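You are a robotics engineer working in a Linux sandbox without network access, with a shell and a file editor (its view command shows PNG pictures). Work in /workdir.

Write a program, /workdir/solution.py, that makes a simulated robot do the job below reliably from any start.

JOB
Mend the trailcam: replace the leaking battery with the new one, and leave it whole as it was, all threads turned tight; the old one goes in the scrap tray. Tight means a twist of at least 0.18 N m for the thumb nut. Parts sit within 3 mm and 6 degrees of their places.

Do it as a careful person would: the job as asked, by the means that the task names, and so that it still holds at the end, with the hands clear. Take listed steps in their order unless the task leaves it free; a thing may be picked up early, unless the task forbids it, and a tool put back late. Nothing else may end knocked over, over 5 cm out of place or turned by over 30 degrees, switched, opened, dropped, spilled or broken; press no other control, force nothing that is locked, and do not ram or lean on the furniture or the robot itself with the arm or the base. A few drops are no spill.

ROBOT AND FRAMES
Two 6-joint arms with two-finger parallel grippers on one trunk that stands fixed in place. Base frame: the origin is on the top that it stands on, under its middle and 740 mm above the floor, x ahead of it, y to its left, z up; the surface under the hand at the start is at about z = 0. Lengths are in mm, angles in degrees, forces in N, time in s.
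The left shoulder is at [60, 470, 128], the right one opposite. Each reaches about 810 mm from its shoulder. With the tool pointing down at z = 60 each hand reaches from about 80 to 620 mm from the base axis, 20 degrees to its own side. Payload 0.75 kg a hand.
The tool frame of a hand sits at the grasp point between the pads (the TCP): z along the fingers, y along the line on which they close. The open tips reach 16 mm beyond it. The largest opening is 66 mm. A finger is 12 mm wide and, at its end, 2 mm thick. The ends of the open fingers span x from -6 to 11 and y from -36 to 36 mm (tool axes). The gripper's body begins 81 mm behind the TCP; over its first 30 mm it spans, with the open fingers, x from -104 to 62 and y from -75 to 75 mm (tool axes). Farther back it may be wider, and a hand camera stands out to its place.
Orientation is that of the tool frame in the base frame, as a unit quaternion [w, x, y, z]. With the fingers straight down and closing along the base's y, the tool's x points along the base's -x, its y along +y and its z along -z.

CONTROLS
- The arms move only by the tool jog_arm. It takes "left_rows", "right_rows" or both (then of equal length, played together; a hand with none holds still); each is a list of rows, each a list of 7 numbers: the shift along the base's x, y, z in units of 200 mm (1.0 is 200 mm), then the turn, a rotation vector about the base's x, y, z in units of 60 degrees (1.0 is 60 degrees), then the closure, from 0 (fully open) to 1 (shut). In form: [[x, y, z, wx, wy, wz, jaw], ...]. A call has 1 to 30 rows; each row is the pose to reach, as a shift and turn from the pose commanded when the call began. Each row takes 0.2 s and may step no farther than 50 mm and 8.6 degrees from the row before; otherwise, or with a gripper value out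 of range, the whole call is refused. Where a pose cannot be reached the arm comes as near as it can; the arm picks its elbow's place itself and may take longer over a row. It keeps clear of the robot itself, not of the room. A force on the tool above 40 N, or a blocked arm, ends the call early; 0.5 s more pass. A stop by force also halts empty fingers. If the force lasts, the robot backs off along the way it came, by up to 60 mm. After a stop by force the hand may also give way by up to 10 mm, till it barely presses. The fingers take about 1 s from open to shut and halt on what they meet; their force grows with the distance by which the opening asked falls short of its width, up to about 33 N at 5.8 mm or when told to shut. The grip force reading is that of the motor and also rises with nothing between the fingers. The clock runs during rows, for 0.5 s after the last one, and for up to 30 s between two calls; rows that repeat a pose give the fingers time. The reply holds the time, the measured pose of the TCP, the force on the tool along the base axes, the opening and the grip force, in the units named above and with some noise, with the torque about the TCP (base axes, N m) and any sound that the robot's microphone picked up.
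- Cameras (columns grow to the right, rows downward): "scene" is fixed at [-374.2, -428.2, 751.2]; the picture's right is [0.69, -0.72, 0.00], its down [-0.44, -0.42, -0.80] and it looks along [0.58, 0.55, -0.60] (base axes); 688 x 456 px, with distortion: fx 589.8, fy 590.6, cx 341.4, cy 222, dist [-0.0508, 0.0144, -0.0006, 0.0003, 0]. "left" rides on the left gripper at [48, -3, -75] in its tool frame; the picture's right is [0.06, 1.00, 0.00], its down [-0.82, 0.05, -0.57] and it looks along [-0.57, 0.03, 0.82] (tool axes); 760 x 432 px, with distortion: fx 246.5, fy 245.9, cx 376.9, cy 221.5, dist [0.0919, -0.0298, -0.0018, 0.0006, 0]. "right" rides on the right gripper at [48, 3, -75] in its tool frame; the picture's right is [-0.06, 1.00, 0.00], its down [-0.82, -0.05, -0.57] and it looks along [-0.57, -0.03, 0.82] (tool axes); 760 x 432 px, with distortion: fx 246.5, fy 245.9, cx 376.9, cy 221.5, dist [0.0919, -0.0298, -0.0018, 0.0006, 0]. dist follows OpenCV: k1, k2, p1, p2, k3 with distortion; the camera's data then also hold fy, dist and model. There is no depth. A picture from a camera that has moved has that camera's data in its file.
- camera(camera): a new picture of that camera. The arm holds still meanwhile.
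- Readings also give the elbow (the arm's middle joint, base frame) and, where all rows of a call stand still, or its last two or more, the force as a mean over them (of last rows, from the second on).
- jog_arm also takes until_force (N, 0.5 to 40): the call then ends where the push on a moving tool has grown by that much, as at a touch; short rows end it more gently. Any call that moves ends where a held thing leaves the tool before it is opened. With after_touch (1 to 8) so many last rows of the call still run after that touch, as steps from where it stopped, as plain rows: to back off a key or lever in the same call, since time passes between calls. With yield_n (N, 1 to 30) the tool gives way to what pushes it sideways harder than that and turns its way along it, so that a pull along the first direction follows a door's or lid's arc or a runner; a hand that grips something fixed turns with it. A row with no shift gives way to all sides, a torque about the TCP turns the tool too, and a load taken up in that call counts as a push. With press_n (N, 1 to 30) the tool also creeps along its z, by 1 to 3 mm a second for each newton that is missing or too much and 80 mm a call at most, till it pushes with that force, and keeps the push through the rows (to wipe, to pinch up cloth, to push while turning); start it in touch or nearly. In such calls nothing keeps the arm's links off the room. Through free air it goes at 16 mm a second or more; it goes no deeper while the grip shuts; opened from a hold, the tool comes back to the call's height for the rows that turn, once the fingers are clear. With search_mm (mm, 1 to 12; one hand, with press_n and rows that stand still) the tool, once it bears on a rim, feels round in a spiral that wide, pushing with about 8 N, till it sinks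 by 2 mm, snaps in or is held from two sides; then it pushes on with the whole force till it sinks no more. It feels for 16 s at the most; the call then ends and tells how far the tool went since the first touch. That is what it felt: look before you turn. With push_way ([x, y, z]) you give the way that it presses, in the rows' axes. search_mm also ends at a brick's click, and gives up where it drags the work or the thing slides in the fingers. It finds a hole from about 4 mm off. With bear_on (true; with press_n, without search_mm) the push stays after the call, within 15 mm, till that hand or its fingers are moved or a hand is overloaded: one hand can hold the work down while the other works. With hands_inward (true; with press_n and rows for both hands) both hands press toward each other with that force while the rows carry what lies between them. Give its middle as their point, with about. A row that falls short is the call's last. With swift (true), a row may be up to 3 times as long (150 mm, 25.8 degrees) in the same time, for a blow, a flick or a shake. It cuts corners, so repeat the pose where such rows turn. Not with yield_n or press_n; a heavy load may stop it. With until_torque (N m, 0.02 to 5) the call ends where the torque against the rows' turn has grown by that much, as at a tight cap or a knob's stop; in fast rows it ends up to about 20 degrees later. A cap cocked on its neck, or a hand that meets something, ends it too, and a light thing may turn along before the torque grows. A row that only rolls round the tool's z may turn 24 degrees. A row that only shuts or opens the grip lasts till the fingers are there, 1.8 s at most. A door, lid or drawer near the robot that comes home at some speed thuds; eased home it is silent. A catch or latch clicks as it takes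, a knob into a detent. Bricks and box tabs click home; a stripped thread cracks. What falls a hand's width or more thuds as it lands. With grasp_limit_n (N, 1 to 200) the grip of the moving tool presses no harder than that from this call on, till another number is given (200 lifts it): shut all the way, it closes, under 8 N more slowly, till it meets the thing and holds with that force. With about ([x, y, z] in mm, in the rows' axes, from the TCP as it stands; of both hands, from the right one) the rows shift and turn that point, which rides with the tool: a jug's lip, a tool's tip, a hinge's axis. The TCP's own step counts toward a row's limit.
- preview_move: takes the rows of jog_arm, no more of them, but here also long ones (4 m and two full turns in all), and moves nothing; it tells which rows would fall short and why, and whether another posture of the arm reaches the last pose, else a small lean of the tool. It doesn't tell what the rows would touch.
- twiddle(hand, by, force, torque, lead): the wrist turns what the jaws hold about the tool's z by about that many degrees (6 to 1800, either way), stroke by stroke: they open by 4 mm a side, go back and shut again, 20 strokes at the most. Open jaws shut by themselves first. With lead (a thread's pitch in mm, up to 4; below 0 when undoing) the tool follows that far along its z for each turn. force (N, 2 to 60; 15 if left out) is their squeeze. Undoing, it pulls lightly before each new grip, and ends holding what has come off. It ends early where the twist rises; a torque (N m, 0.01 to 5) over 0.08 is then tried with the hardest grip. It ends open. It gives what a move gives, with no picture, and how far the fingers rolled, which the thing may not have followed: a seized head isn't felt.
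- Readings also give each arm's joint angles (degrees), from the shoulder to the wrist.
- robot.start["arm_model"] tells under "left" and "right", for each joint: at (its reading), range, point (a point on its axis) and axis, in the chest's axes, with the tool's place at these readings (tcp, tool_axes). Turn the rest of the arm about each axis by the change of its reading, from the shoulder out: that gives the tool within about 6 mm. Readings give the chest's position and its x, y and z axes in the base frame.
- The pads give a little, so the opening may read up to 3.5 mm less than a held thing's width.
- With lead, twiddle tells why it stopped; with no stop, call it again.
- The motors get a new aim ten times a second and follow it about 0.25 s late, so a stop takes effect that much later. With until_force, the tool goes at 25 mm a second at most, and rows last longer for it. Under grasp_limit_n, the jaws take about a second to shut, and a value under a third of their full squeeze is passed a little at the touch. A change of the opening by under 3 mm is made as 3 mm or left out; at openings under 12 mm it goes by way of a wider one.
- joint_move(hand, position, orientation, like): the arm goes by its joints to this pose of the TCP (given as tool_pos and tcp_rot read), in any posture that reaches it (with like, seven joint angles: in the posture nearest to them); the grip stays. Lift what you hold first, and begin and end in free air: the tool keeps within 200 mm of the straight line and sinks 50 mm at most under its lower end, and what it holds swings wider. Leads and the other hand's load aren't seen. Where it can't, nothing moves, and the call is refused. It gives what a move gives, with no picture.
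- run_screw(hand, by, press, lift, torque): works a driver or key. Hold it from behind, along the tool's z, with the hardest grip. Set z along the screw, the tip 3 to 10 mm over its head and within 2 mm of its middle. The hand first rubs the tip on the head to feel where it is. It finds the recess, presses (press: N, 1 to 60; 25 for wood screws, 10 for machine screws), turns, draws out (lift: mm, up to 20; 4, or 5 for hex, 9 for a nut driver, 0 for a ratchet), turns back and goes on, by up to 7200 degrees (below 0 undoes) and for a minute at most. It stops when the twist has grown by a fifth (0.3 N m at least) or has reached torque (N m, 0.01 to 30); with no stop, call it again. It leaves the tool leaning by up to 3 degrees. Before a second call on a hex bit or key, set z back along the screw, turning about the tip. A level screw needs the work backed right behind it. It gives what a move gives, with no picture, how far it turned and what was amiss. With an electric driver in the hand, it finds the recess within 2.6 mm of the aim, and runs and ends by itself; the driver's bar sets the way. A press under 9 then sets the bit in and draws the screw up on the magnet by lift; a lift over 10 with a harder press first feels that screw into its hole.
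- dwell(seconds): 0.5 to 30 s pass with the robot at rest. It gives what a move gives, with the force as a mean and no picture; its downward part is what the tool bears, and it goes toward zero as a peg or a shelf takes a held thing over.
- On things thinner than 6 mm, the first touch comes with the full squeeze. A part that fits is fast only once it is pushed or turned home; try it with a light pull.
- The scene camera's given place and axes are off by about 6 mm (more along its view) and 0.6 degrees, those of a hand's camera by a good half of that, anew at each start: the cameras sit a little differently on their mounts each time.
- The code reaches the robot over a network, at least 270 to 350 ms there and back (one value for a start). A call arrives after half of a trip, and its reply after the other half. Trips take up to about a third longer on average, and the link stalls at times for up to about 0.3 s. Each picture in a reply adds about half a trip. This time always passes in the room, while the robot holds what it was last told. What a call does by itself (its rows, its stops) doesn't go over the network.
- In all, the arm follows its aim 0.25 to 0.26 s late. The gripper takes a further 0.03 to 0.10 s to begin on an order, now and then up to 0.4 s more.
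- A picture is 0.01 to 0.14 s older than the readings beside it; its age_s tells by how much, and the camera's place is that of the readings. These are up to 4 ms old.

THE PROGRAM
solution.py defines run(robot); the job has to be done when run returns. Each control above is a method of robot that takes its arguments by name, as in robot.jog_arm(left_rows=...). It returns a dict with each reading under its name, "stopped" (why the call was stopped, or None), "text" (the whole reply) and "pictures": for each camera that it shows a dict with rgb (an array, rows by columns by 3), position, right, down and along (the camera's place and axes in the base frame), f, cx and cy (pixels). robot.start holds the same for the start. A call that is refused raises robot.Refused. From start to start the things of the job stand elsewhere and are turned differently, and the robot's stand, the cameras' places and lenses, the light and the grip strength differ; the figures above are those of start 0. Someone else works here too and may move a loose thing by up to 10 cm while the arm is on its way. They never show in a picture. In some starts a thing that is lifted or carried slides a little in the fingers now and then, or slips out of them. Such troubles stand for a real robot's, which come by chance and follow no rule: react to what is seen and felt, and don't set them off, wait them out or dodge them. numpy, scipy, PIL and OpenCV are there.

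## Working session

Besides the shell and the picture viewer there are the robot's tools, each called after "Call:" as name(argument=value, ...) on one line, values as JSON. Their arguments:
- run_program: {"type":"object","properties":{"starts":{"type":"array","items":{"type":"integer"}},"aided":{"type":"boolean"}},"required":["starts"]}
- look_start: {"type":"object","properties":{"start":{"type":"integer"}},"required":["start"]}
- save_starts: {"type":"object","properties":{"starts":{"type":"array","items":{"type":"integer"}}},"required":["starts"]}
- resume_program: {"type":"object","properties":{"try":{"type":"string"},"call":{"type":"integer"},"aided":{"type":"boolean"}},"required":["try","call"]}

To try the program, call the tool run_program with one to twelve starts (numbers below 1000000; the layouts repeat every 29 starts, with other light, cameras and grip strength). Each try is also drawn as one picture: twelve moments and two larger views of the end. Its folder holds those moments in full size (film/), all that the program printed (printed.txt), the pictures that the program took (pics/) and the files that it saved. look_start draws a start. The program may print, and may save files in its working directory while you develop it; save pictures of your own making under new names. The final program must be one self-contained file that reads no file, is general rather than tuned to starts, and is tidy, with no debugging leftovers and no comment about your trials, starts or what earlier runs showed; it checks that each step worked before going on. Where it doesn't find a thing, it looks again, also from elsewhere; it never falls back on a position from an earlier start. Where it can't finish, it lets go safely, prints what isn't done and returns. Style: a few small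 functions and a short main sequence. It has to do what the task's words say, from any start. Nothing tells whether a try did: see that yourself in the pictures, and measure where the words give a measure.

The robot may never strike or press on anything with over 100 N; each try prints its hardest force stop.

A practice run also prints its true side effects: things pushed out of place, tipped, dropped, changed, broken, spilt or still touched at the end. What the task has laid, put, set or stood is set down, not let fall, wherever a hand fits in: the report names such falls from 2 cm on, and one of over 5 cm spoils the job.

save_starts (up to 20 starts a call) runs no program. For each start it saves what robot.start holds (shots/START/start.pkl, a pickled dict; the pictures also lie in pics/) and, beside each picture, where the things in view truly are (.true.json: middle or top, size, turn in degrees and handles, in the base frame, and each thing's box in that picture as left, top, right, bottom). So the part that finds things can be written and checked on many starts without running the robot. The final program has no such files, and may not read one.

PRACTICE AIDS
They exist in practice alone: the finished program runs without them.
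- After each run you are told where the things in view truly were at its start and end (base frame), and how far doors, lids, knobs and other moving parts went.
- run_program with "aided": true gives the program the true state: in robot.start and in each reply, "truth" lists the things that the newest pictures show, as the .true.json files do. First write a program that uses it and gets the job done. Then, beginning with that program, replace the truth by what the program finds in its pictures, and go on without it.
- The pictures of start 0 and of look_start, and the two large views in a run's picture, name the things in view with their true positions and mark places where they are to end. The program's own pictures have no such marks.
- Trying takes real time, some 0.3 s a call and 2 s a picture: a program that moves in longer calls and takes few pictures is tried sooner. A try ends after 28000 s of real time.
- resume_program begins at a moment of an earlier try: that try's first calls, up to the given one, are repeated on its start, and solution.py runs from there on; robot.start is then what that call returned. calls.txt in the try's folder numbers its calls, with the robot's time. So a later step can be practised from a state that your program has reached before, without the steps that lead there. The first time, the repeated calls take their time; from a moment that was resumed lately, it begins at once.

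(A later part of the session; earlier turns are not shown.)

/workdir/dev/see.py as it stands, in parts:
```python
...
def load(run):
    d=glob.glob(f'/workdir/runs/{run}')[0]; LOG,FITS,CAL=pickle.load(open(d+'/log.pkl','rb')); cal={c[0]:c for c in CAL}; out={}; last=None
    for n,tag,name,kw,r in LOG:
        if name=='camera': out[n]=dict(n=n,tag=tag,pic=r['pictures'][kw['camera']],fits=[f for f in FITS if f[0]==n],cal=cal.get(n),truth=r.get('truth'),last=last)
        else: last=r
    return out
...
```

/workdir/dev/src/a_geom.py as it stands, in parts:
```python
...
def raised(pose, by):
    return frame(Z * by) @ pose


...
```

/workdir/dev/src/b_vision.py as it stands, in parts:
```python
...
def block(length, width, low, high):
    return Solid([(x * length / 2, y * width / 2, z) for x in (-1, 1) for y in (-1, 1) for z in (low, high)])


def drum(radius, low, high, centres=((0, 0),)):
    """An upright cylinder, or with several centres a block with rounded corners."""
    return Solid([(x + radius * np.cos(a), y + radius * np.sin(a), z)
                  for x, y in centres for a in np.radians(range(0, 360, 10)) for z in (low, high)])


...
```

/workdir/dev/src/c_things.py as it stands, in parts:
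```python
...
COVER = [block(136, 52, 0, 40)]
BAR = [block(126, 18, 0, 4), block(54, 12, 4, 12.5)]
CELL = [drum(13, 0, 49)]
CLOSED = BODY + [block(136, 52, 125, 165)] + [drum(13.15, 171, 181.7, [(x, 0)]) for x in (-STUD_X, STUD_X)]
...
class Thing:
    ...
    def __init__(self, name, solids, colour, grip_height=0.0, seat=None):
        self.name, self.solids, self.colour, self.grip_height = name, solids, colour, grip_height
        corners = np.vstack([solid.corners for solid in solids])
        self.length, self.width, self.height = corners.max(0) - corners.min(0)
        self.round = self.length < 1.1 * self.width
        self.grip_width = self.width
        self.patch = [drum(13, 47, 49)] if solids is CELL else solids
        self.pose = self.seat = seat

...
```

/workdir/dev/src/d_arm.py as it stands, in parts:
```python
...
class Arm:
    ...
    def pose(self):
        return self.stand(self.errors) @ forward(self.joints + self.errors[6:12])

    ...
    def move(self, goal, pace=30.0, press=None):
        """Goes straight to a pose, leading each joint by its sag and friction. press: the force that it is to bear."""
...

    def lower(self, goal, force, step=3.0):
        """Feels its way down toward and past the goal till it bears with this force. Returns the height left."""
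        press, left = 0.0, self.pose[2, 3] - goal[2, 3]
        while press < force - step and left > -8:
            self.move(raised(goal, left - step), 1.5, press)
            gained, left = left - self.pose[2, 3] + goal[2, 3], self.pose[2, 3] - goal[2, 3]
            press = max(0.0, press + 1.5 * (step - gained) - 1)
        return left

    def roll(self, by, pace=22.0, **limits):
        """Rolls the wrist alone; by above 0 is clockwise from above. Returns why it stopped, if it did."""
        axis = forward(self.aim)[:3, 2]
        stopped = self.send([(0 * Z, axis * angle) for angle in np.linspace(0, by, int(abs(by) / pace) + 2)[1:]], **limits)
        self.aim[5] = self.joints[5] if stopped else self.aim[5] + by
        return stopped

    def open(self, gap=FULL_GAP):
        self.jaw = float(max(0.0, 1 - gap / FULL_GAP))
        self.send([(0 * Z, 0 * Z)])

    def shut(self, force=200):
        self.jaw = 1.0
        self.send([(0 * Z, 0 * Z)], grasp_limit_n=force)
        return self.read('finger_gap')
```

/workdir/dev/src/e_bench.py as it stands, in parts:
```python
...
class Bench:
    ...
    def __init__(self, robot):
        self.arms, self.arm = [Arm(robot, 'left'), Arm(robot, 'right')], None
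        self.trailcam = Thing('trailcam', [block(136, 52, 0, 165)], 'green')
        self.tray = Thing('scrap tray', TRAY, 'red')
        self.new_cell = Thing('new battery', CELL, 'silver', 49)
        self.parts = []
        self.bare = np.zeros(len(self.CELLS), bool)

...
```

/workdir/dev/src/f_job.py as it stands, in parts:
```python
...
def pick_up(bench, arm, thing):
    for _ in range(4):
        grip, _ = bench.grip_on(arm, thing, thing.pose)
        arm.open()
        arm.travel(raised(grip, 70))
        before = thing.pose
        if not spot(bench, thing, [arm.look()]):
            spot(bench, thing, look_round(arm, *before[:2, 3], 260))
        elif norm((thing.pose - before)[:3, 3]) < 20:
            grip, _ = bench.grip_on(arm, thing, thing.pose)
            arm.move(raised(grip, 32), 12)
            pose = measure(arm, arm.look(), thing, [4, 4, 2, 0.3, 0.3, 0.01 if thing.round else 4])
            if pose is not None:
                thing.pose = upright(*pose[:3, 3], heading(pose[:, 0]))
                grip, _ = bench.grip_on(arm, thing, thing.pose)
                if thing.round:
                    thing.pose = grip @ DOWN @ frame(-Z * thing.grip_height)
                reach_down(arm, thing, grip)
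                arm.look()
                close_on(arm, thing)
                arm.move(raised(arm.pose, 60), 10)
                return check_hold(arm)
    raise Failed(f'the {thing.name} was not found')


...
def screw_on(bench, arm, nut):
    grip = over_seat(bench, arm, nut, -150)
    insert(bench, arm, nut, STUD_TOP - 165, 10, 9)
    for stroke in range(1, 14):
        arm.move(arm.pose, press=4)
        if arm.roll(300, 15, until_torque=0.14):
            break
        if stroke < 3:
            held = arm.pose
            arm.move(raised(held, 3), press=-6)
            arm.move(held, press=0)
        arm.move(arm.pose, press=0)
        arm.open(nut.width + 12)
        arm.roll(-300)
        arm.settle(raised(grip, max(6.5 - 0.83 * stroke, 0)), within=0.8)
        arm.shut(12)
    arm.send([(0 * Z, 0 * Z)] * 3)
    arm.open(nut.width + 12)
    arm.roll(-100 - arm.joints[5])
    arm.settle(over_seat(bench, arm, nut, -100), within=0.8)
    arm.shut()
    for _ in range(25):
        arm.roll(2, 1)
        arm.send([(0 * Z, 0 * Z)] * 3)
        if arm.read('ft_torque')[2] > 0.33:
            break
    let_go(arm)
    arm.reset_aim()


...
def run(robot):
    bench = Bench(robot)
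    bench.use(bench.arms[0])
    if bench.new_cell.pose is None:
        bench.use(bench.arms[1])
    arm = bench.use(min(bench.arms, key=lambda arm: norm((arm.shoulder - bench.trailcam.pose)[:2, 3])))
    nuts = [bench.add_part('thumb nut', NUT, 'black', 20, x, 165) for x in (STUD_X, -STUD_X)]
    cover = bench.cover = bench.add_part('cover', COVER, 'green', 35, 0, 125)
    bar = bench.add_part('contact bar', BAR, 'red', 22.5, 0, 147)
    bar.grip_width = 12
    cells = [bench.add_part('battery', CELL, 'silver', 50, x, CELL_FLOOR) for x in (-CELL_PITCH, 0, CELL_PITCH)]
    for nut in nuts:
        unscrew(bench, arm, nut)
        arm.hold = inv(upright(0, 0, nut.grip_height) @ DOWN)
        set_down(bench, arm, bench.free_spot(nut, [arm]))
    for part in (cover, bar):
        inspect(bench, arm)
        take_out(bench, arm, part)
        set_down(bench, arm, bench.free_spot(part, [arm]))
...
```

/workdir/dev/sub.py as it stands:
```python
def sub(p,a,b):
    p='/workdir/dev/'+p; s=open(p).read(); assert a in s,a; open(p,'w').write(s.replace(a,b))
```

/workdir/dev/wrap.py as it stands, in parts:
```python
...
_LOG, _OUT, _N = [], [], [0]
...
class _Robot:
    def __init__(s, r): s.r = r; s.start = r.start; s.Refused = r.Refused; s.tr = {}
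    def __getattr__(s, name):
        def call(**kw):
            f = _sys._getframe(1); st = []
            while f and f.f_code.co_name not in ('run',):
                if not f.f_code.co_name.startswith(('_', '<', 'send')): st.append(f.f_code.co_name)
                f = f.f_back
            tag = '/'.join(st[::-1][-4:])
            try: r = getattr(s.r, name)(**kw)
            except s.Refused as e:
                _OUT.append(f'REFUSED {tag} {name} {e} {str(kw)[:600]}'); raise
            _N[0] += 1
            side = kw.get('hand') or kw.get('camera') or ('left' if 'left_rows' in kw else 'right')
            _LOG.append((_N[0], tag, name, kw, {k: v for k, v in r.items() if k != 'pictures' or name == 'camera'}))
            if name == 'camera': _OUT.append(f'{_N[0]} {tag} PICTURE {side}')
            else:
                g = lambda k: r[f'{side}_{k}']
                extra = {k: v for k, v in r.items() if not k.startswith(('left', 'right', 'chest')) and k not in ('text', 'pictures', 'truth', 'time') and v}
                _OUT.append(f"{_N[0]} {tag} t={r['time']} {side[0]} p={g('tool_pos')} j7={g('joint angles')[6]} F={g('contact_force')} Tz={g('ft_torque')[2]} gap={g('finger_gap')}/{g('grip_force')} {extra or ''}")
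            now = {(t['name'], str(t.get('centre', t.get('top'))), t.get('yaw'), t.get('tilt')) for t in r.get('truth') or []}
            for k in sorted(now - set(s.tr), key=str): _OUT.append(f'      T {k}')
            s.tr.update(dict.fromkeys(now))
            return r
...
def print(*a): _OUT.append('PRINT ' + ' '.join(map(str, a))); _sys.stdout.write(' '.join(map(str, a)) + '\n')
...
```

View /workdir/pics/a.png

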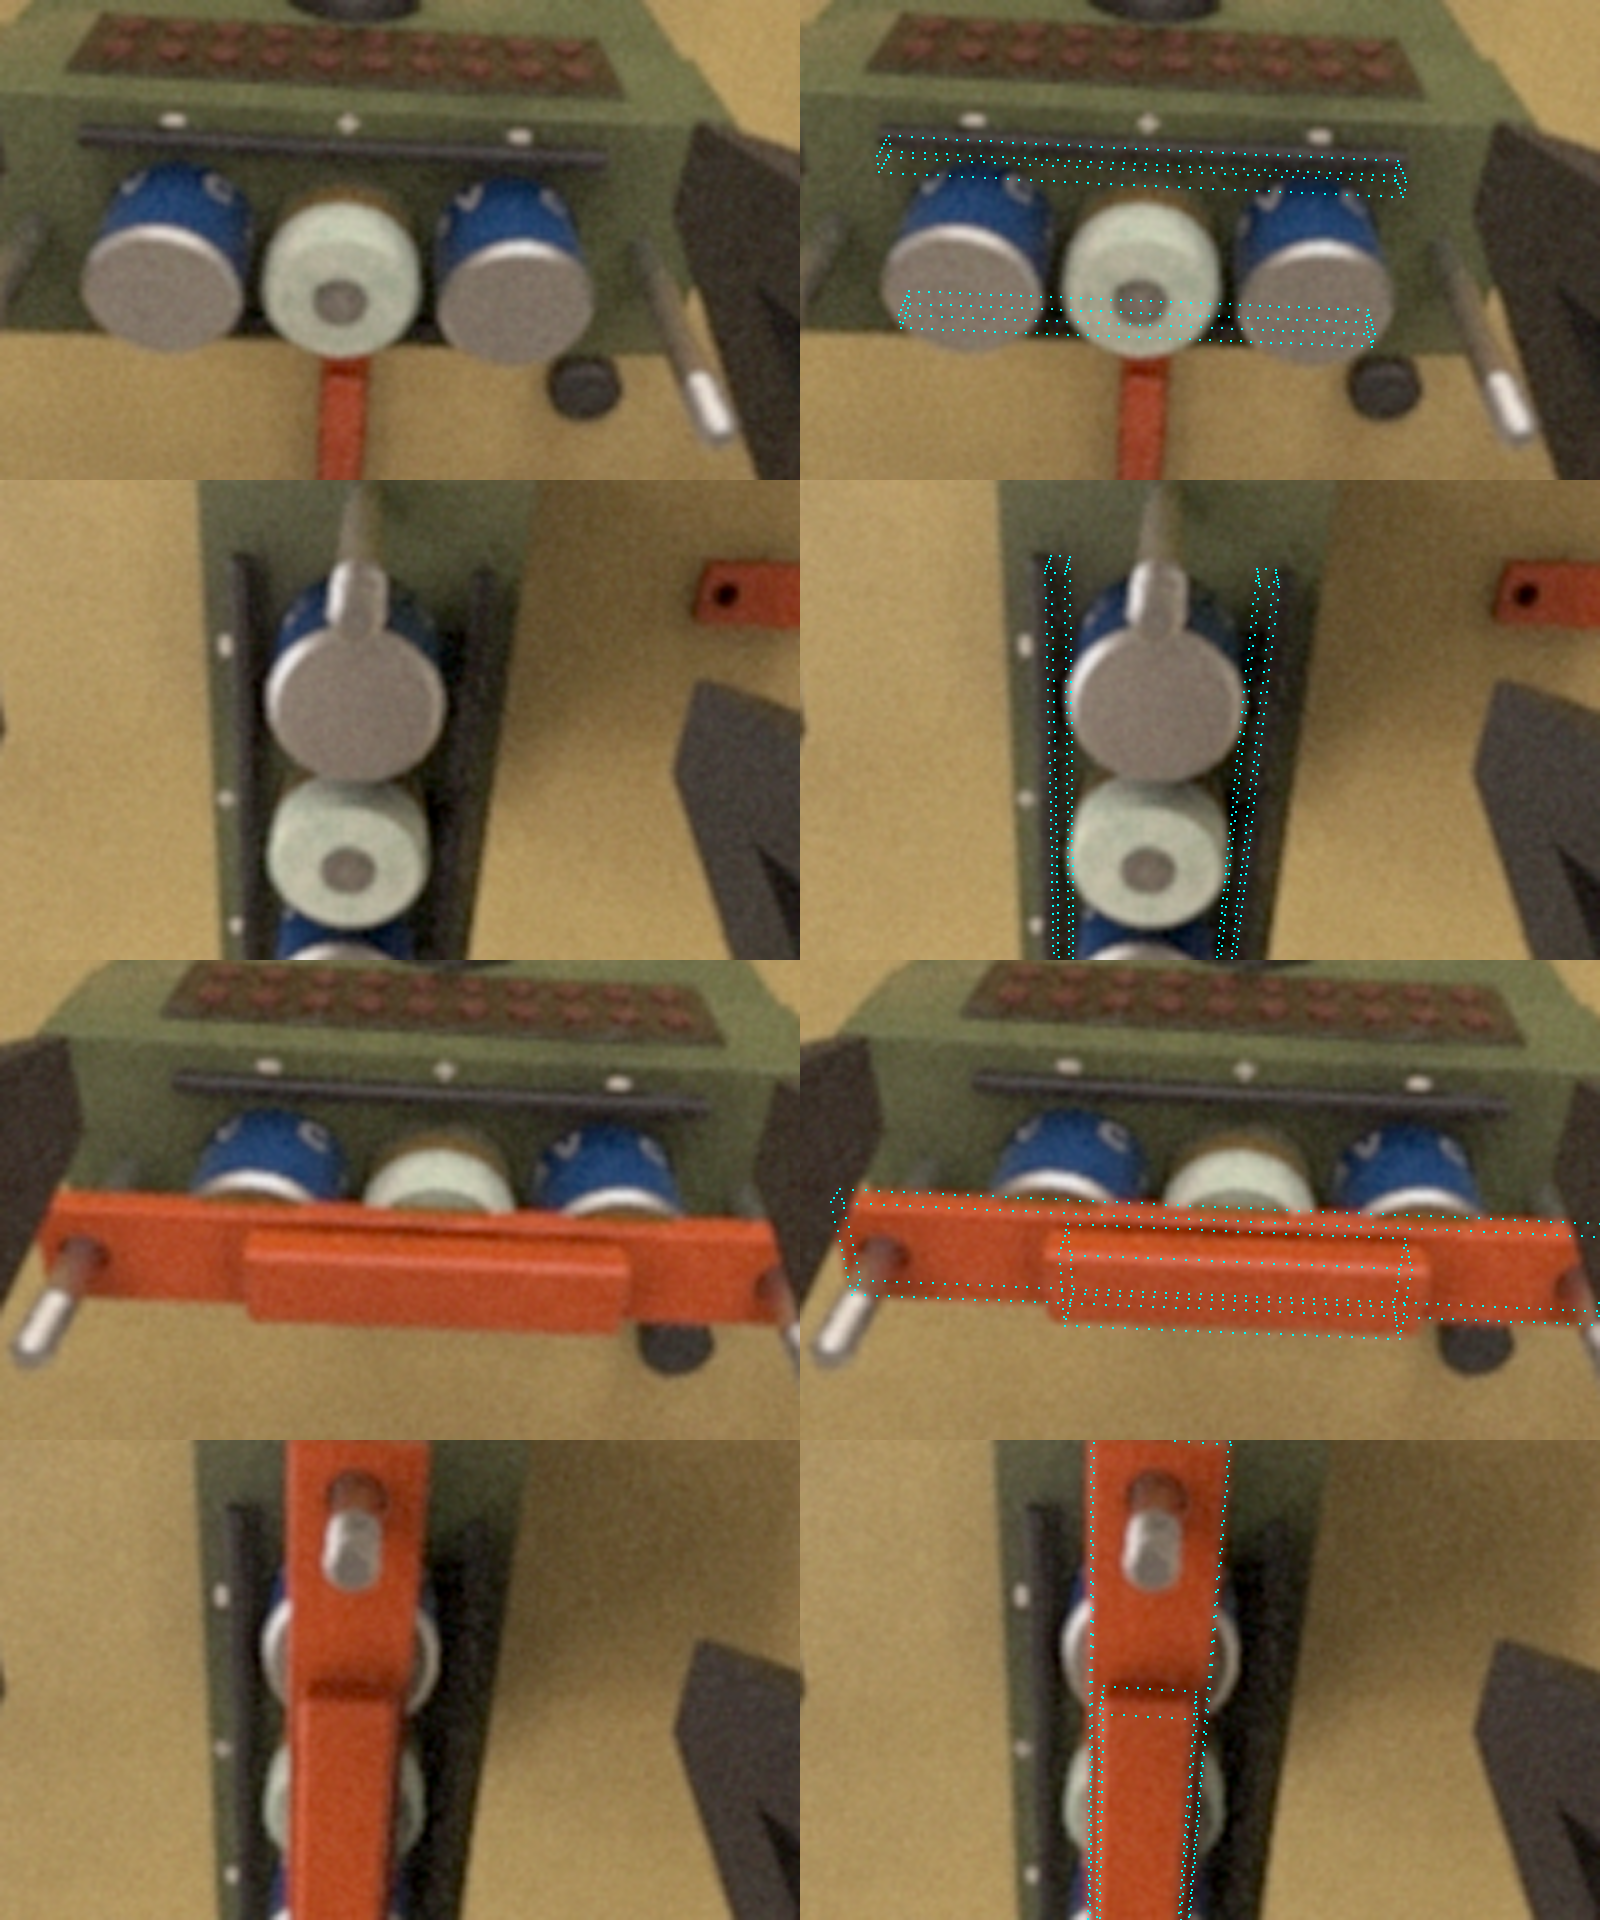

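```bash
cd /workdir/dev; python3 - <<'E'
from see import *
E=load('011_start4')
for t in E[256]['truth']: print({k:v for k,v in t.items() if k not in('box',)})
E
grep -v "^ *# move" ../runs/011_start4/out.txt | awk '/^202 /,/^212 /' | cut -c1-170;  grep -v "^ *# move" ../runs/011_start4/out.txt | awk '/^291 /,/^311 /' | cut -c1-170
```

```text
{'name': 'battery', 'centre': [240.0, 100.0, 122.0], 'size': [26.0, 26.0, 50.0], 'yaw': -90.0, 'tilt': 180, 'foot_top_z': [97.0, 147.0]}
{'name': 'battery', 'centre': [240.0, 40.0, 122.0], 'size': [26.0, 26.0, 50.0], 'yaw': -90.0, 'tilt': 180, 'foot_top_z': [97.0, 147.0]}
{'name': 'new battery', 'centre': [290.0, 237.0, 25.0], 'size': [26.0, 26.0, 50.0], 'yaw': -164.0, 'tilt': 0, 'foot_top_z': [0.0, 50.0]}
{'name': 'contact bar', 'centre': [399.0, 71.0, 6.0], 'size': [126.0, 18.0, 12.0], 'yaw': -1.0, 'tilt': 0, 'foot_top_z': [0.0, 13.0]}
{'name': 'top cover', 'centre': [271.0, 379.0, 20.0], 'size': [136.0, 52.0, 40.0], 'yaw': -135.0, 'tilt': 0, 'foot_top_z': [0.0, 40.0]}
{'name': 'thumb nut', 'centre': [95.0, 100.0, 9.0], 'size': [27.0, 27.0, 18.0], 'yaw': 132.0, 'tilt': 0, 'foot_top_z': [0.0, 18.0]}
{'name': 'thumb nut', 'centre': [369.0, 157.0, 9.0], 'size': [27.0, 27.0, 18.0], 'yaw': 70.0, 'tilt': 0, 'foot_top_z': [0.0, 18.0]}
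{'name': 'leaking battery', 'centre': [240.0, 70.0, 122.0], 'size': [26.0, 26.0, 50.0], 'yaw': -90.0, 'tilt': 0, 'foot_top_z': [97.0, 147.0]}
{'name': 'cam scrap', 'top': [101.0, 249.0, 4.0], 'size': [104.0, 79.0], 'yaw': -108.0}
{'name': 'scrap tray', 'centre': [101.0, 249.0, 13.0], 'size': [110.0, 85.0, 25.0], 'yaw': -108.0, 'tilt': 0, 'foot_top_z': [0.0, 25.0]}
{'name': 'mug', 'centre': [598.0, -443.0, 48.0], 'size': [112.0, 78.0, 95.0], 'yaw': -60.0, 'tilt': 0, 'foot_top_z': [0.0, 95.0]}
202 set_down/travel/move t=437.7 l p=[241.0, 73.3, 223.6] j7=-21.8 F=[3.6, -6.5, 2.1] Tz=0.02 gap=50.9/33.2 
      T ('top cover', '[239.0, 71.0, 213.0]', -90.0, 1)
203 set_down/travel/move t=443.0 l p=[270.8, 380.4, 226.1] j7=-109.6 F=[-2.9, 1.0, -0.3] Tz=0.01 gap=50.9/32.3 
      T ('top cover', '[270.0, 379.0, 215.0]', -135.0, 1)
204 set_down/travel/move t=446.1 l p=[269.3, 382.5, 60.0] j7=-109.6 F=[0.8, -0.8, -2.3] Tz=-0.07 gap=50.9/32.8 
      T ('top cover', '[269.0, 380.0, 48.0]', -135.0, 1)
205 set_down/check_hold/look PICTURE left
      # fit share 0.99 n 160 x [-1.46  0.28  0.53  0.07 -0.13  0.09]
206 set_down/move t=448.8 l p=[269.0, 381.5, 37.7] j7=-109.5 F=[-2.8, 0.5, -2.7] Tz=-0.05 gap=50.9/32.9 
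      T ('top cover', '[269.0, 379.0, 26.0]', -135.0, 0)
207 set_down/lower/move t=450.9 l p=[270.5, 382.6, 33.2] j7=-109.5 F=[3.7, -0.3, -5.6] Tz=0.06 gap=50.9/32.4 
      T ('top cover', '[270.0, 380.0, 21.0]', -135.0, 1)
208 set_down/lower/move t=453.0 l p=[271.4, 381.6, 32.2] j7=-109.8 F=[6.1, -3.5, 4.9] Tz=-0.1 gap=50.9/32.2 
      T ('top cover', '[271.0, 379.0, 20.0]', -135.0, 0)
209 set_down/lower/move t=455.1 l p=[271.5, 381.6, 32.1] j7=-109.7 F=[-0.9, 0.7, 12.2] Tz=0.03 gap=50.9/33.1 
      # lower left 0.8
210 set_down/let_go/move t=456.8 l p=[271.6, 381.5, 32.1] j7=-109.7 F=[-0.7, -1.4, 6.4] Tz=-0.04 gap=50.9/32.6 
211 set_down/let_go/open t=458.9 l p=[271.5, 381.7, 32.2] j7=-109.9 F=[-3.0, 0.6, 2.4] Tz=-0.02 gap=65.9/0.0 
212 set_down/let_go/move t=461.4 l p=[272.5, 382.3, 67.9] j7=-110.0 F=[-2.6, 1.7, -1.5] Tz=-0.07 gap=65.9/0.1 
291 pick_up/open t=620.6 l p=[193.9, 72.6, 213.0] j7=74.1 F=[-1.1, 3.8, -3.0] Tz=-0.04 gap=65.7/0.1 
292 pick_up/travel/move t=624.7 l p=[292.5, 238.2, 208.2] j7=135.0 F=[2.9, -1.8, 0.4] Tz=-0.02 gap=65.7/0.0 
293 pick_up/travel/move t=626.7 l p=[288.7, 241.8, 113.9] j7=135.1 F=[-0.7, 0.0, -3.3] Tz=0.06 gap=65.7/0.1 
294 pick_up/look PICTURE left
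      # sightings new battery 0.85 [304. 249.] 0; 0.31 [486. 268.] 0; 0.31 [152. 184.] 0
295 pick_up/move t=629.7 l p=[290.9, 239.3, 76.9] j7=134.6 F=[5.8, -6.3, -1.9] Tz=-0.03 gap=65.7/0.1 
296 pick_up/look PICTURE left
      # fit share 0.78 n 138 x [ 0.91  0.33 -2.32  0.1  -0.11  0.  ]
297 pick_up/reach_down/open t=631.5 l p=[290.8, 239.3, 77.0] j7=134.4 F=[5.8, -6.0, -2.3] Tz=-0.02 gap=45.7/0.1 
298 pick_up/reach_down/settle/move t=633.3 l p=[291.8, 241.1, 65.3] j7=134.8 F=[-1.8, 3.8, -1.8] Tz=0.03 gap=45.7/0.0 
      # settle bias [-0.03 -0.07 -0.14 -0.   -0.04  0.03] slack [0.1  0.72 0.57 0.1  0.27 0.19]
299 pick_up/reach_down/move t=635.6 l p=[291.0, 240.5, 41.5] j7=134.4 F=[0.8, -1.9, -1.1] Tz=0.07 gap=45.7/0.0 
300 pick_up/reach_down/settle/move t=637.3 l p=[292.4, 240.0, 43.4] j7=134.0 F=[1.2, -1.8, -0.5] Tz=-0.03 gap=45.7/0.1 
301 pick_up/reach_down/settle/move t=639.0 l p=[292.2, 239.8, 43.5] j7=134.6 F=[-1.4, 1.0, -2.4] Tz=0.03 gap=45.7/0.2 
302 pick_up/reach_down/settle/move t=640.7 l p=[291.7, 241.1, 43.7] j7=134.5 F=[1.8, -0.3, -0.2] Tz=0.04 gap=45.7/0.0 
      # settle bias [-0.03 -0.14 -0.17  0.01  0.08  0.05] slack [0.1  0.68 0.55 0.14 0.26 0.29]
303 pick_up/look PICTURE left
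304 pick_up/close_on/shut t=642.7 l p=[291.8, 240.9, 43.9] j7=134.5 F=[-3.3, 5.2, 0.5] Tz=0.05 gap=24.7/32.9 
      T ('new battery', '[291.0, 237.0, 25.0]', -164.0, 0)
305 pick_up/move t=645.4 l p=[293.5, 239.7, 105.2] j7=134.2 F=[6.3, -4.9, 0.1] Tz=0.03 gap=24.7/33.1 
      T ('new battery', '[293.0, 237.0, 87.0]', -164.0, 0)
306 pick_up/check_hold/look PICTURE left
      T ('new battery', '[292.0, 237.0, 87.0]', -164.0, 0)
      # fit share 0.88 n 81 x [-0.53  0.28  1.26  0.19  0.85 -0.  ]
307 insert/travel/move t=648.9 l p=[293.0, 238.9, 241.2] j7=133.9 F=[-0.7, 0.8, 0.4] Tz=0.04 gap=24.7/33.4 
      T ('new battery', '[292.0, 236.0, 223.0]', -165.0, 0)
308 insert/travel/move t=652.8 l p=[263.9, 142.7, 239.2] j7=45.6 F=[-5.2, 9.7, -5.8] Tz=-0.02 gap=24.7/33.0 
      T ('new battery', '[262.0, 141.0, 221.0]', 94.0, 1)
309 insert/travel/move t=656.5 l p=[241.5, 72.2, 239.5] j7=-21.5 F=[-3.6, 7.2, -5.2] Tz=0.04 gap=24.7/33.2 
      T ('new battery', '[240.0, 72.0, 222.0]', 19.0, 1)
310 insert/travel/move t=658.4 l p=[242.4, 71.2, 202.0] j7=-21.4 F=[-1.4, 3.1, -3.7] Tz=-0.08 gap=24.7/33.0 
      T ('new battery', '[241.0, 70.0, 184.0]', 19.0, 1)
311 insert/check_hold/look PICTURE left
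```

```bash
cd /workdir/dev; for r in 011_start4 011_start2; do grep -A1 "check_hold" ../runs/$r/out.txt | grep -v "^--" | cut -c1-150; grep "lower left" ../runs/$r/out.txt | tr '\n' ' '; grep "# register" ../runs/$r/out.txt | tail -8 | cut -c1-200; done; python3 see.py 011_start4 90 169 205 276 294 296 306 311 crop=130,20,630,400 s=0.8 c=4 o=a
```

```text
90 set_down/check_hold/look PICTURE left
      # fit share 0.94 n 49 x [-0.89  0.16 -1.27 -0.   -0.17 -0.  ]
169 set_down/check_hold/look PICTURE left
      T ('thumb nut', '[369.0, 158.0, 37.0]', 69.0, 0)
205 set_down/check_hold/look PICTURE left
      # fit share 0.99 n 160 x [-1.46  0.28  0.53  0.07 -0.13  0.09]
242 set_down/check_hold/look PICTURE left
      # fit share 0.95 n 111 x [-0.58  0.76  1.1   0.05 -0.28 -0.08]
276 set_down/check_hold/look PICTURE left
      # fit share 0.36 n 81 x [-2.48 -0.2   0.06  0.02  2.4  -0.  ]
306 pick_up/check_hold/look PICTURE left
      T ('new battery', '[292.0, 237.0, 87.0]', -164.0, 0)
311 insert/check_hold/look PICTURE left
      # fit share 0.87 n 78 x [0.34 0.29 0.15 0.16 0.04 0.  ]
      # lower left 0.2       # lower left 0.6       # lower left 0.8       # lower left 1.1       # lower left 0.4       # lower left -1.8       # register True [-0.15 -0.06  1.63  0.38  0.33  2.9   0.18 -0.42 -0.58 -0.67 -0.1   2.57  0.03 -0.34  0.02 -0.16  0.55  0.04]
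      # register True [-0.11 -0.08  1.59  0.37  0.32  2.89  0.19 -0.4  -0.58 -0.67 -0.1   2.57  0.04 -0.35  0.02 -0.16  0.55  0.04]
      # register True [-0.13 -0.01  1.65  0.31  0.29  2.89  0.19 -0.33 -0.58 -0.67 -0.11  2.57  0.06 -0.33 -0.   -0.15  0.55  0.04]
      # register True [-0.11  0.06  1.47  0.29  0.27  2.87  0.2  -0.3  -0.58 -0.68 -0.11  2.55  0.13 -0.33  0.01 -0.15  0.53  0.04]
      # register True [-0.08  0.15  1.59  0.26  0.25  2.87  0.2  -0.25 -0.59 -0.69 -0.12  2.55  0.14 -0.32  0.   -0.15  0.53  0.04]
      # register True [-0.21 -0.05  1.54  0.25  0.26  2.88  0.2  -0.24 -0.61 -0.67 -0.09  2.57  0.15 -0.32 -0.01 -0.15  0.53  0.04]
      # register True [-0.16  0.01  1.56  0.23  0.25  2.88  0.2  -0.21 -0.62 -0.67 -0.09  2.57  0.16 -0.32 -0.01 -0.15  0.53  0.04]
      # register True [-0.18  0.01  1.61  0.22  0.25  2.88  0.2  -0.21 -0.62 -0.66 -0.09  2.57  0.16 -0.32 -0.01 -0.15  0.53  0.04]
93 set_down/check_hold/look PICTURE left
      T ('thumb nut', '[120.0, 196.0, 36.0]', -66.0, 1)
170 set_down/check_hold/look PICTURE left
      T ('thumb nut', '[361.0, 81.0, 39.0]', 71.0, 0)
208 set_down/check_hold/look PICTURE left
      # fit share 0.80 n 154 x [ 1.34 -0.33  0.2  -0.04 -0.15  0.15]
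      # lower left -0.6       # lower left 0.8       # lower left 1.2       # register True [ 14.81 -28.74   1.85   0.31   0.93  -3.32  -0.04  -1.    -0.17   1.87   2.74  -2.56   0.03   0.11   0.31  -0.13  -0.03  -0.04]
      # register True [ 15.1  -29.13   1.65   0.31   0.9   -3.42   0.04  -1.03  -0.09   1.84   2.75  -2.57   0.01   0.04   0.28  -0.14  -0.02  -0.04]
      # register True [ 15.44 -28.73   1.84   0.36   0.86  -3.46   0.05  -1.    -0.14   1.78   2.74  -2.6    0.01  -0.     0.29  -0.15  -0.02  -0.04]
      # register True [ 15.54 -29.02   1.83   0.41   0.88  -3.47   0.07  -1.08  -0.08   1.78   2.72  -2.6    0.06  -0.03   0.22  -0.16  -0.03  -0.04]
      # register True [-0.13  0.13  2.    0.47  0.9  -3.49  0.09 -1.14 -0.05  1.79  2.69 -2.59  0.11 -0.05  0.2  -0.17 -0.04 -0.04]
      # register True [-0.    0.19  1.95  0.43  0.86 -3.52  0.11 -1.09 -0.04  1.78  2.68 -2.61  0.14 -0.06  0.22 -0.17 -0.05 -0.04]
      # register True [ 0.1   0.31  1.97  0.45  0.87 -3.53  0.11 -1.09 -0.06  1.77  2.68 -2.61  0.16 -0.05  0.2  -0.17 -0.05 -0.04]
      # register True [ 0.08  0.34  1.82  0.39  0.83 -3.54  0.12 -1.02 -0.07  1.77  2.68 -2.61  0.21 -0.05  0.21 -0.17 -0.06 -0.04]
```

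View /workdir/pics/a.png

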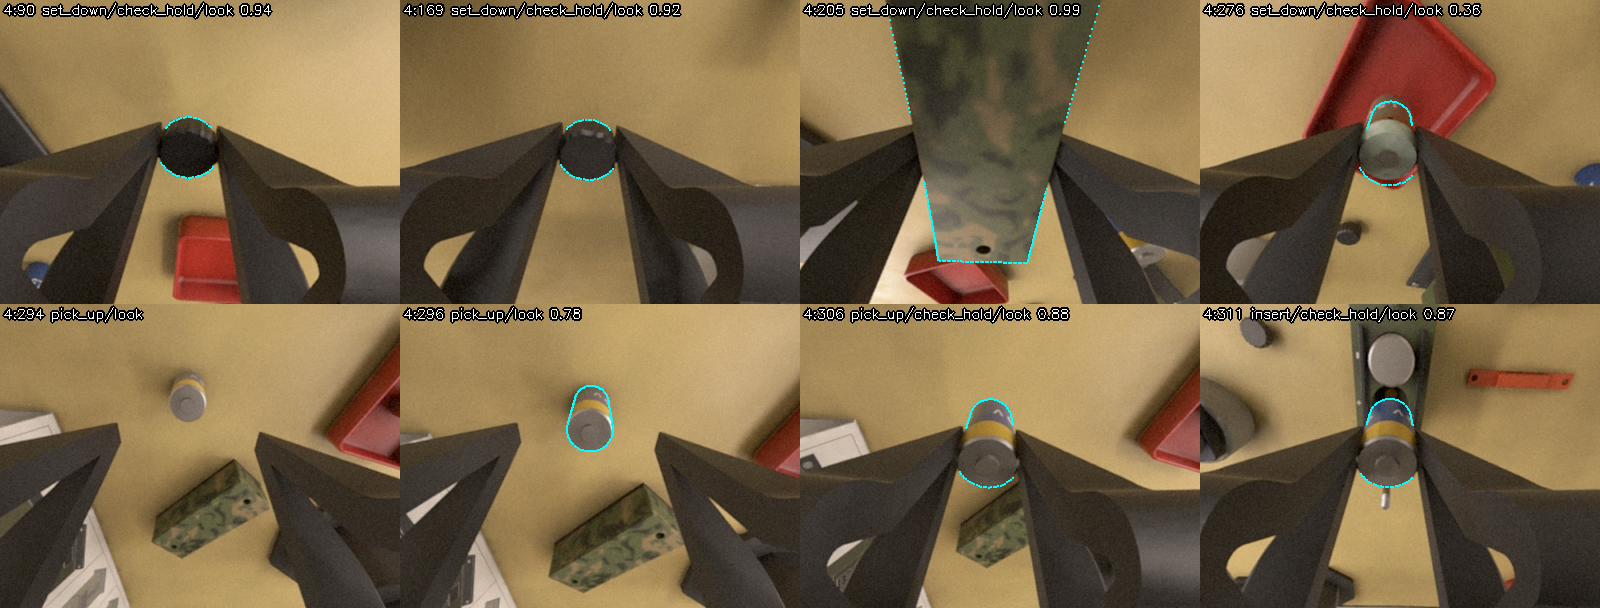

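```bash
cd /workdir/dev; python3 - <<'E'
from sub import sub
sub('src/c_things.py',"BAR = [block(126, 18, 0, 4), block(54, 12, 4, 12.5)]\nCELL = [drum(13, 0, 49)]","BAR = [block(126, 18, 0, 4.5), block(60, 14, 4.5, 12.5)]\nCELL = [drum(13, 0, 48)]")
sub('src/c_things.py',"drum(13, 47, 49)","drum(13, 46, 48)")
sub('src/e_bench.py',"CELL, 'silver', 49)","CELL, 'silver', 54)")
sub('src/f_job.py',"BAR, 'red', 22.5, 0, 147)\n    bar.grip_width = 12","BAR, 'red', 23.7, 0, 147)\n    bar.grip_width = 14")
sub('src/f_job.py',"CELL, 'silver', 50, x","CELL, 'silver', 54, x")
sub('src/f_job.py',"[4, 4, 2, 0.3","[4, 4, 1, 0.3")
sub('src/d_arm.py','''    def lower(self, goal, force, step=3.0):
        """Feels its way down toward and past the goal till it bears with this force. Returns the height left."""
        press, left = 0.0, self.pose[2, 3] - goal[2, 3]
        while press < force - step and left > -8:
            self.move(raised(goal, left - step), 1.5, press)
''','''    def lower(self, goal, force):
        """Feels its way down toward and past the goal till it bears with this force. Returns the height left."""
        press = 0.0
        start = left = self.pose[2, 3] - goal[2, 3]
        while press < force - 3 and left > -8:
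            step = 6 if press == 0 and 9 < left < start - 9 else 3
            self.move(raised(goal, left - step), step / 2, press)
''')
sub('src/f_job.py','''        if arm.roll(300, 15, until_torque=0.14):
            break
''','''        if arm.roll(300, 20, until_torque=0.14):
            break
''')
sub('src/f_job.py',"arm.shut(12)","arm.shut(20)")
sub('wrap.py','''    def __init__(s, r): s.r = r; s.start = r.start; s.Refused = r.Refused; s.tr = {}
''','''    def __init__(s, r):
        s.r = r; s.start = r.start; s.Refused = r.Refused; s.tr = {}; s.old = []
        if '_REPLAY' in globals():
            s.old = _pk.load(open(f'/workdir/runs/{_REPLAY[0]}/log.pkl', 'rb'))[0][:_REPLAY[1] + 1]; s.start = s.old.pop(0)[4]
        _LOG.append((0, 'start', 'start', {}, {k: v for k, v in s.start.items() if k != 'pictures'}))
    def _do(s, name, tag, kw):
        if not s.old: return getattr(s.r, name)(**kw)
        n, t, nm, k, r = s.old.pop(0)
        if nm != name or t.split('/')[-1] != tag.split('/')[-1]: raise RuntimeError(f'replay diverged at {n}: {t} {nm} vs {tag} {name}')
        for p in (r.get('pictures') or {}).values(): p['rgb'] = cv2.imdecode(p['rgb'], 1)
        return r
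''')
sub('wrap.py',"try: r = getattr(s.r, name)(**kw)","try: r = s._do(name, tag, kw)")
E
./build.sh
```

```text
992 solution.py
```

Call:
run_program(starts=[1,2,3,4,5,7], aided=true)

```text
start 1: the program ran to its end; ended at 1425 s after 721 calls; force stops 0; side effects: none; picture: runs/012_start1/film.png
truly, at the start (base frame, mm): new battery middle [154.0, 55.0, 25.0], turned -15.0 degrees; top cover middle [290.0, 120.0, 145.0], turned -90.0 degrees; thumb nut middle [290.0, 176.0, 174.0], turned -90.0 degrees; thumb nut middle [290.0, 64.0, 174.0], turned -90.0 degrees; cam scrap top [279.0, 347.0, 4.0], turned -58.0 degrees; leaflet middle [532.0, 450.0, 133.0], turned -77.0 degrees; scrap tray middle [279.0, 347.0, 13.0], turned -58.0 degrees
truly, at the end (base frame, mm): top cover middle [289.0, 120.0, 145.0], turned -90.0 degrees; thumb nut middle [290.0, 176.0, 174.0], turned 141.0 degrees; thumb nut middle [290.0, 64.0, 174.0], turned 113.0 degrees; leaking battery middle [275.0, 347.0, 29.0], turned -28.0 degrees; cam scrap top [279.0, 347.0, 4.0], turned -58.0 degrees; scrap tray middle [279.0, 347.0, 13.0], turned -58.0 degrees; leaflet middle [532.0, 450.0, 133.0], turned -77.0 degrees

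start 2: the program ran to its end; ended at 664 s after 330 calls; force stops 0; side effects: none; picture: runs/012_start2/film.png
truly, at the start (base frame, mm): new battery middle [99.0, 87.0, 25.0], turned 165.0 degrees; top cover middle [240.0, 70.0, 145.0], turned -90.0 degrees; thumb nut middle [240.0, 126.0, 174.0], turned -90.0 degrees; thumb nut middle [240.0, 14.0, 174.0], turned -90.0 degrees; cam scrap top [251.0, 267.0, 4.0], turned 75.0 degrees; leaflet middle [457.0, 391.0, 133.0], turned -92.0 degrees; scrap tray middle [251.0, 267.0, 13.0], turned 75.0 degrees; mug middle [598.0, -443.0, 48.0], turned -60.0 degrees
truly, at the end (base frame, mm): battery middle [240.0, 100.0, 122.0], turned -90.0 degrees; battery middle [240.0, 40.0, 122.0], turned -90.0 degrees; new battery middle [99.0, 87.0, 25.0], turned 165.0 degrees; contact bar middle [60.0, 244.0, 6.0], turned -136.0 degrees; top cover middle [267.0, 575.0, 20.0], turned 90.0 degrees; thumb nut middle [115.0, 193.0, 9.0], turned -47.0 degrees; thumb nut middle [372.0, 73.0, 9.0], turned 72.0 degrees; leaking battery middle [253.0, 266.0, 29.0], turned 180.0 degrees; scrap tray middle [252.0, 267.0, 13.0], turned 75.0 degrees; mug middle [598.0, -443.0, 48.0], turned -60.0 degrees
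Traceback (most recent call last):
  File "solution.py", line 985, in run
    try: _run(_Robot(robot))
         ~~~~^^^^^^^^^^^^^^^
  File "solution.py", line 909, in run
    pick_up(bench, arm, part)
    ~~~~~~~^^^^^^^^^^^^^^^^^^
  File "solution.py", line 825, in pick_up
    raise Failed(f'the {thing.name} was not found')
<run_path>.Failed: the new battery was not found

start 3: the program ran to its end; ended at 711 s after 355 calls; force stops 0; side effects: none; picture: runs/012_start3/film.png
truly, at the start (base frame, mm): new battery middle [277.0, 123.0, 25.0], turned -124.0 degrees; top cover middle [140.0, 70.0, 145.0], turned -90.0 degrees; thumb nut middle [140.0, 126.0, 174.0], turned -90.0 degrees; thumb nut middle [140.0, 14.0, 174.0], turned -90.0 degrees; cam scrap top [39.0, 262.0, 4.0], turned -111.0 degrees; leaflet middle [364.0, 393.0, 133.0], turned -75.0 degrees; mug middle [498.0, -443.0, 48.0], turned -60.0 degrees; scrap tray middle [39.0, 262.0, 13.0], turned -111.0 degrees
truly, at the end (base frame, mm): battery middle [140.0, 100.0, 122.0], turned -90.0 degrees; battery middle [140.0, 40.0, 122.0], turned -90.0 degrees; new battery middle [140.0, 69.0, 122.0], turned -103.0 degrees; contact bar middle [439.0, 79.0, 6.0], turned -90.0 degrees; top cover middle [306.0, 19.0, 20.0], turned 0.0 degrees; thumb nut middle [186.0, 250.0, 9.0], turned -107.0 degrees; thumb nut middle [13.0, 142.0, 9.0], turned -122.0 degrees; leaking battery middle [46.0, 263.0, 29.0], turned -109.0 degrees; cam scrap top [39.0, 262.0, 4.0], turned -111.0 degrees; leaflet middle [364.0, 393.0, 133.0], turned -75.0 degrees; mug middle [498.0, -443.0, 48.0], turned -60.0 degrees; scrap tray middle [39.0, 262.0, 13.0], turned -111.0 degrees
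Traceback (most recent call last):
  File "solution.py", line 985, in run
    try: _run(_Robot(robot))
         ~~~~^^^^^^^^^^^^^^^
  File "solution.py", line 909, in run
    pick_up(bench, arm, part)
    ~~~~~~~^^^^^^^^^^^^^^^^^^
  File "solution.py", line 823, in pick_up
    arm.move(raised(arm.pose, 60), 10)
    ~~~~~~~~^^^^^^^^^^^^^^^^^^^^^^^^^^
  File "solution.py", line 966, in _new
    r = old(*a, **k); t = say(r, *a, **k)
  File "solution.py", line 470, in move
    raise Stopped(stopped)
<run_path>.Stopped: stopped in row 6 (left hand): the held thing left the tool; the commanded pose is now the measured one

start 4: the program ran to its end; ended at 971 s after 462 calls; force stops 0; side effects: none; picture: runs/012_start4/film.png
truly, at the start (base frame, mm): new battery middle [290.0, 237.0, 25.0], turned -164.0 degrees; top cover middle [240.0, 70.0, 145.0], turned -90.0 degrees; thumb nut middle [240.0, 126.0, 174.0], turned -90.0 degrees; thumb nut middle [240.0, 14.0, 174.0], turned -90.0 degrees; cam scrap top [101.0, 249.0, 4.0], turned -108.0 degrees; leaflet middle [513.0, 471.0, 133.0], turned -91.0 degrees; mug middle [598.0, -443.0, 48.0], turned -60.0 degrees; scrap tray middle [101.0, 249.0, 13.0], turned -108.0 degrees
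truly, at the end (base frame, mm): battery middle [240.0, 100.0, 122.0], turned -90.0 degrees; battery middle [240.0, 40.0, 122.0], turned -90.0 degrees; new battery middle [241.0, 69.0, 122.0], turned 17.0 degrees; contact bar middle [240.0, 71.0, 153.0], turned -90.0 degrees; top cover middle [292.0, 462.0, 20.0], turned -135.0 degrees; thumb nut middle [102.0, 100.0, 9.0], turned 130.0 degrees; thumb nut middle [374.0, 162.0, 9.0], turned -23.0 degrees; leaking battery middle [101.0, 249.0, 29.0], turned -76.0 degrees; cam scrap top [101.0, 247.0, 4.0], turned -108.0 degrees; leaflet middle [513.0, 471.0, 133.0], turned -91.0 degrees; scrap tray middle [101.0, 247.0, 13.0], turned -108.0 degrees; mug middle [598.0, -443.0, 48.0], turned -60.0 degrees
Traceback (most recent call last):
  File "solution.py", line 985, in run
    try: _run(_Robot(robot))
         ~~~~^^^^^^^^^^^^^^^
  File "solution.py", line 909, in run
    pick_up(bench, arm, part)
    ~~~~~~~^^^^^^^^^^^^^^^^^^
  File "solution.py", line 825, in pick_up
    raise Failed(f'the {thing.name} was not found')
<run_path>.Failed: the cover was not found

start 5: the program ran to its end; ended at 1012 s after 485 calls; force stops 0; side effects: cam cell new is still touched; picture: runs/012_start5/film.png
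truly, at the start (base frame, mm): new battery middle [117.0, 34.0, 25.0], turned -137.0 degrees; top cover middle [290.0, 120.0, 145.0], turned -90.0 degrees; thumb nut middle [290.0, 176.0, 174.0], turned -90.0 degrees; thumb nut middle [290.0, 64.0, 174.0], turned -90.0 degrees; cam scrap top [185.0, 271.0, 4.0], turned 14.0 degrees; scrap tray middle [185.0, 271.0, 13.0], turned 14.0 degrees
truly, at the end (base frame, mm): battery middle [290.0, 150.0, 122.0], turned -90.0 degrees; battery middle [290.0, 90.0, 122.0], turned -90.0 degrees; new battery middle [291.0, 118.0, 176.0], turned 101.0 degrees; contact bar middle [47.0, 172.0, 6.0], turned -90.0 degrees; top cover middle [388.0, 316.0, 20.0], turned 0.0 degrees; thumb nut middle [155.0, 136.0, 9.0], turned -47.0 degrees; thumb nut middle [407.0, 208.0, 9.0], turned 68.0 degrees; leaking battery middle [184.0, 271.0, 29.0], turned -126.0 degrees; cam scrap top [185.0, 271.0, 4.0], turned 14.0 degrees; scrap tray middle [185.0, 271.0, 13.0], turned 14.0 degrees
Traceback (most recent call last):
  File "solution.py", line 985, in run
    try: _run(_Robot(robot))
         ~~~~^^^^^^^^^^^^^^^
  File "solution.py", line 910, in run
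    insert(bench, arm, part, entry, 2.5, 14)
    ~~~~~~^^^^^^^^^^^^^^^^^^^^^^^^^^^^^^^^^^
  File "solution.py", line 842, in insert
    raise Failed(f'the {part.name} does not go in')
<run_path>.Failed: the new battery does not go in

start 7: the program ran to its end; ended at 1472 s after 727 calls; force stops 0; side effects: none; picture: runs/012_start7/film.png
truly, at the start (base frame, mm): new battery middle [313.0, 68.0, 25.0], turned -49.0 degrees; top cover middle [190.0, 120.0, 145.0], turned -90.0 degrees; thumb nut middle [190.0, 176.0, 174.0], turned -90.0 degrees; thumb nut middle [190.0, 64.0, 174.0], turned -90.0 degrees; cam scrap top [122.0, 307.0, 4.0], turned -161.0 degrees; leaflet middle [524.0, 431.0, 133.0], turned -81.0 degrees; mug middle [548.0, -393.0, 48.0], turned -60.0 degrees; scrap tray middle [122.0, 307.0, 13.0], turned -161.0 degrees
truly, at the end (base frame, mm): top cover middle [190.0, 120.0, 145.0], turned -90.0 degrees; thumb nut middle [190.0, 176.0, 174.0], turned 142.0 degrees; thumb nut middle [190.0, 64.0, 174.0], turned 112.0 degrees; leaking battery middle [120.0, 304.0, 29.0], turned -71.0 degrees; cam scrap top [122.0, 306.0, 4.0], turned -161.0 degrees; leaflet middle [524.0, 431.0, 133.0], turned -81.0 degrees; scrap tray middle [122.0, 306.0, 13.0], turned -161.0 degrees; mug middle [548.0, -393.0, 48.0], turned -60.0 degrees
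```

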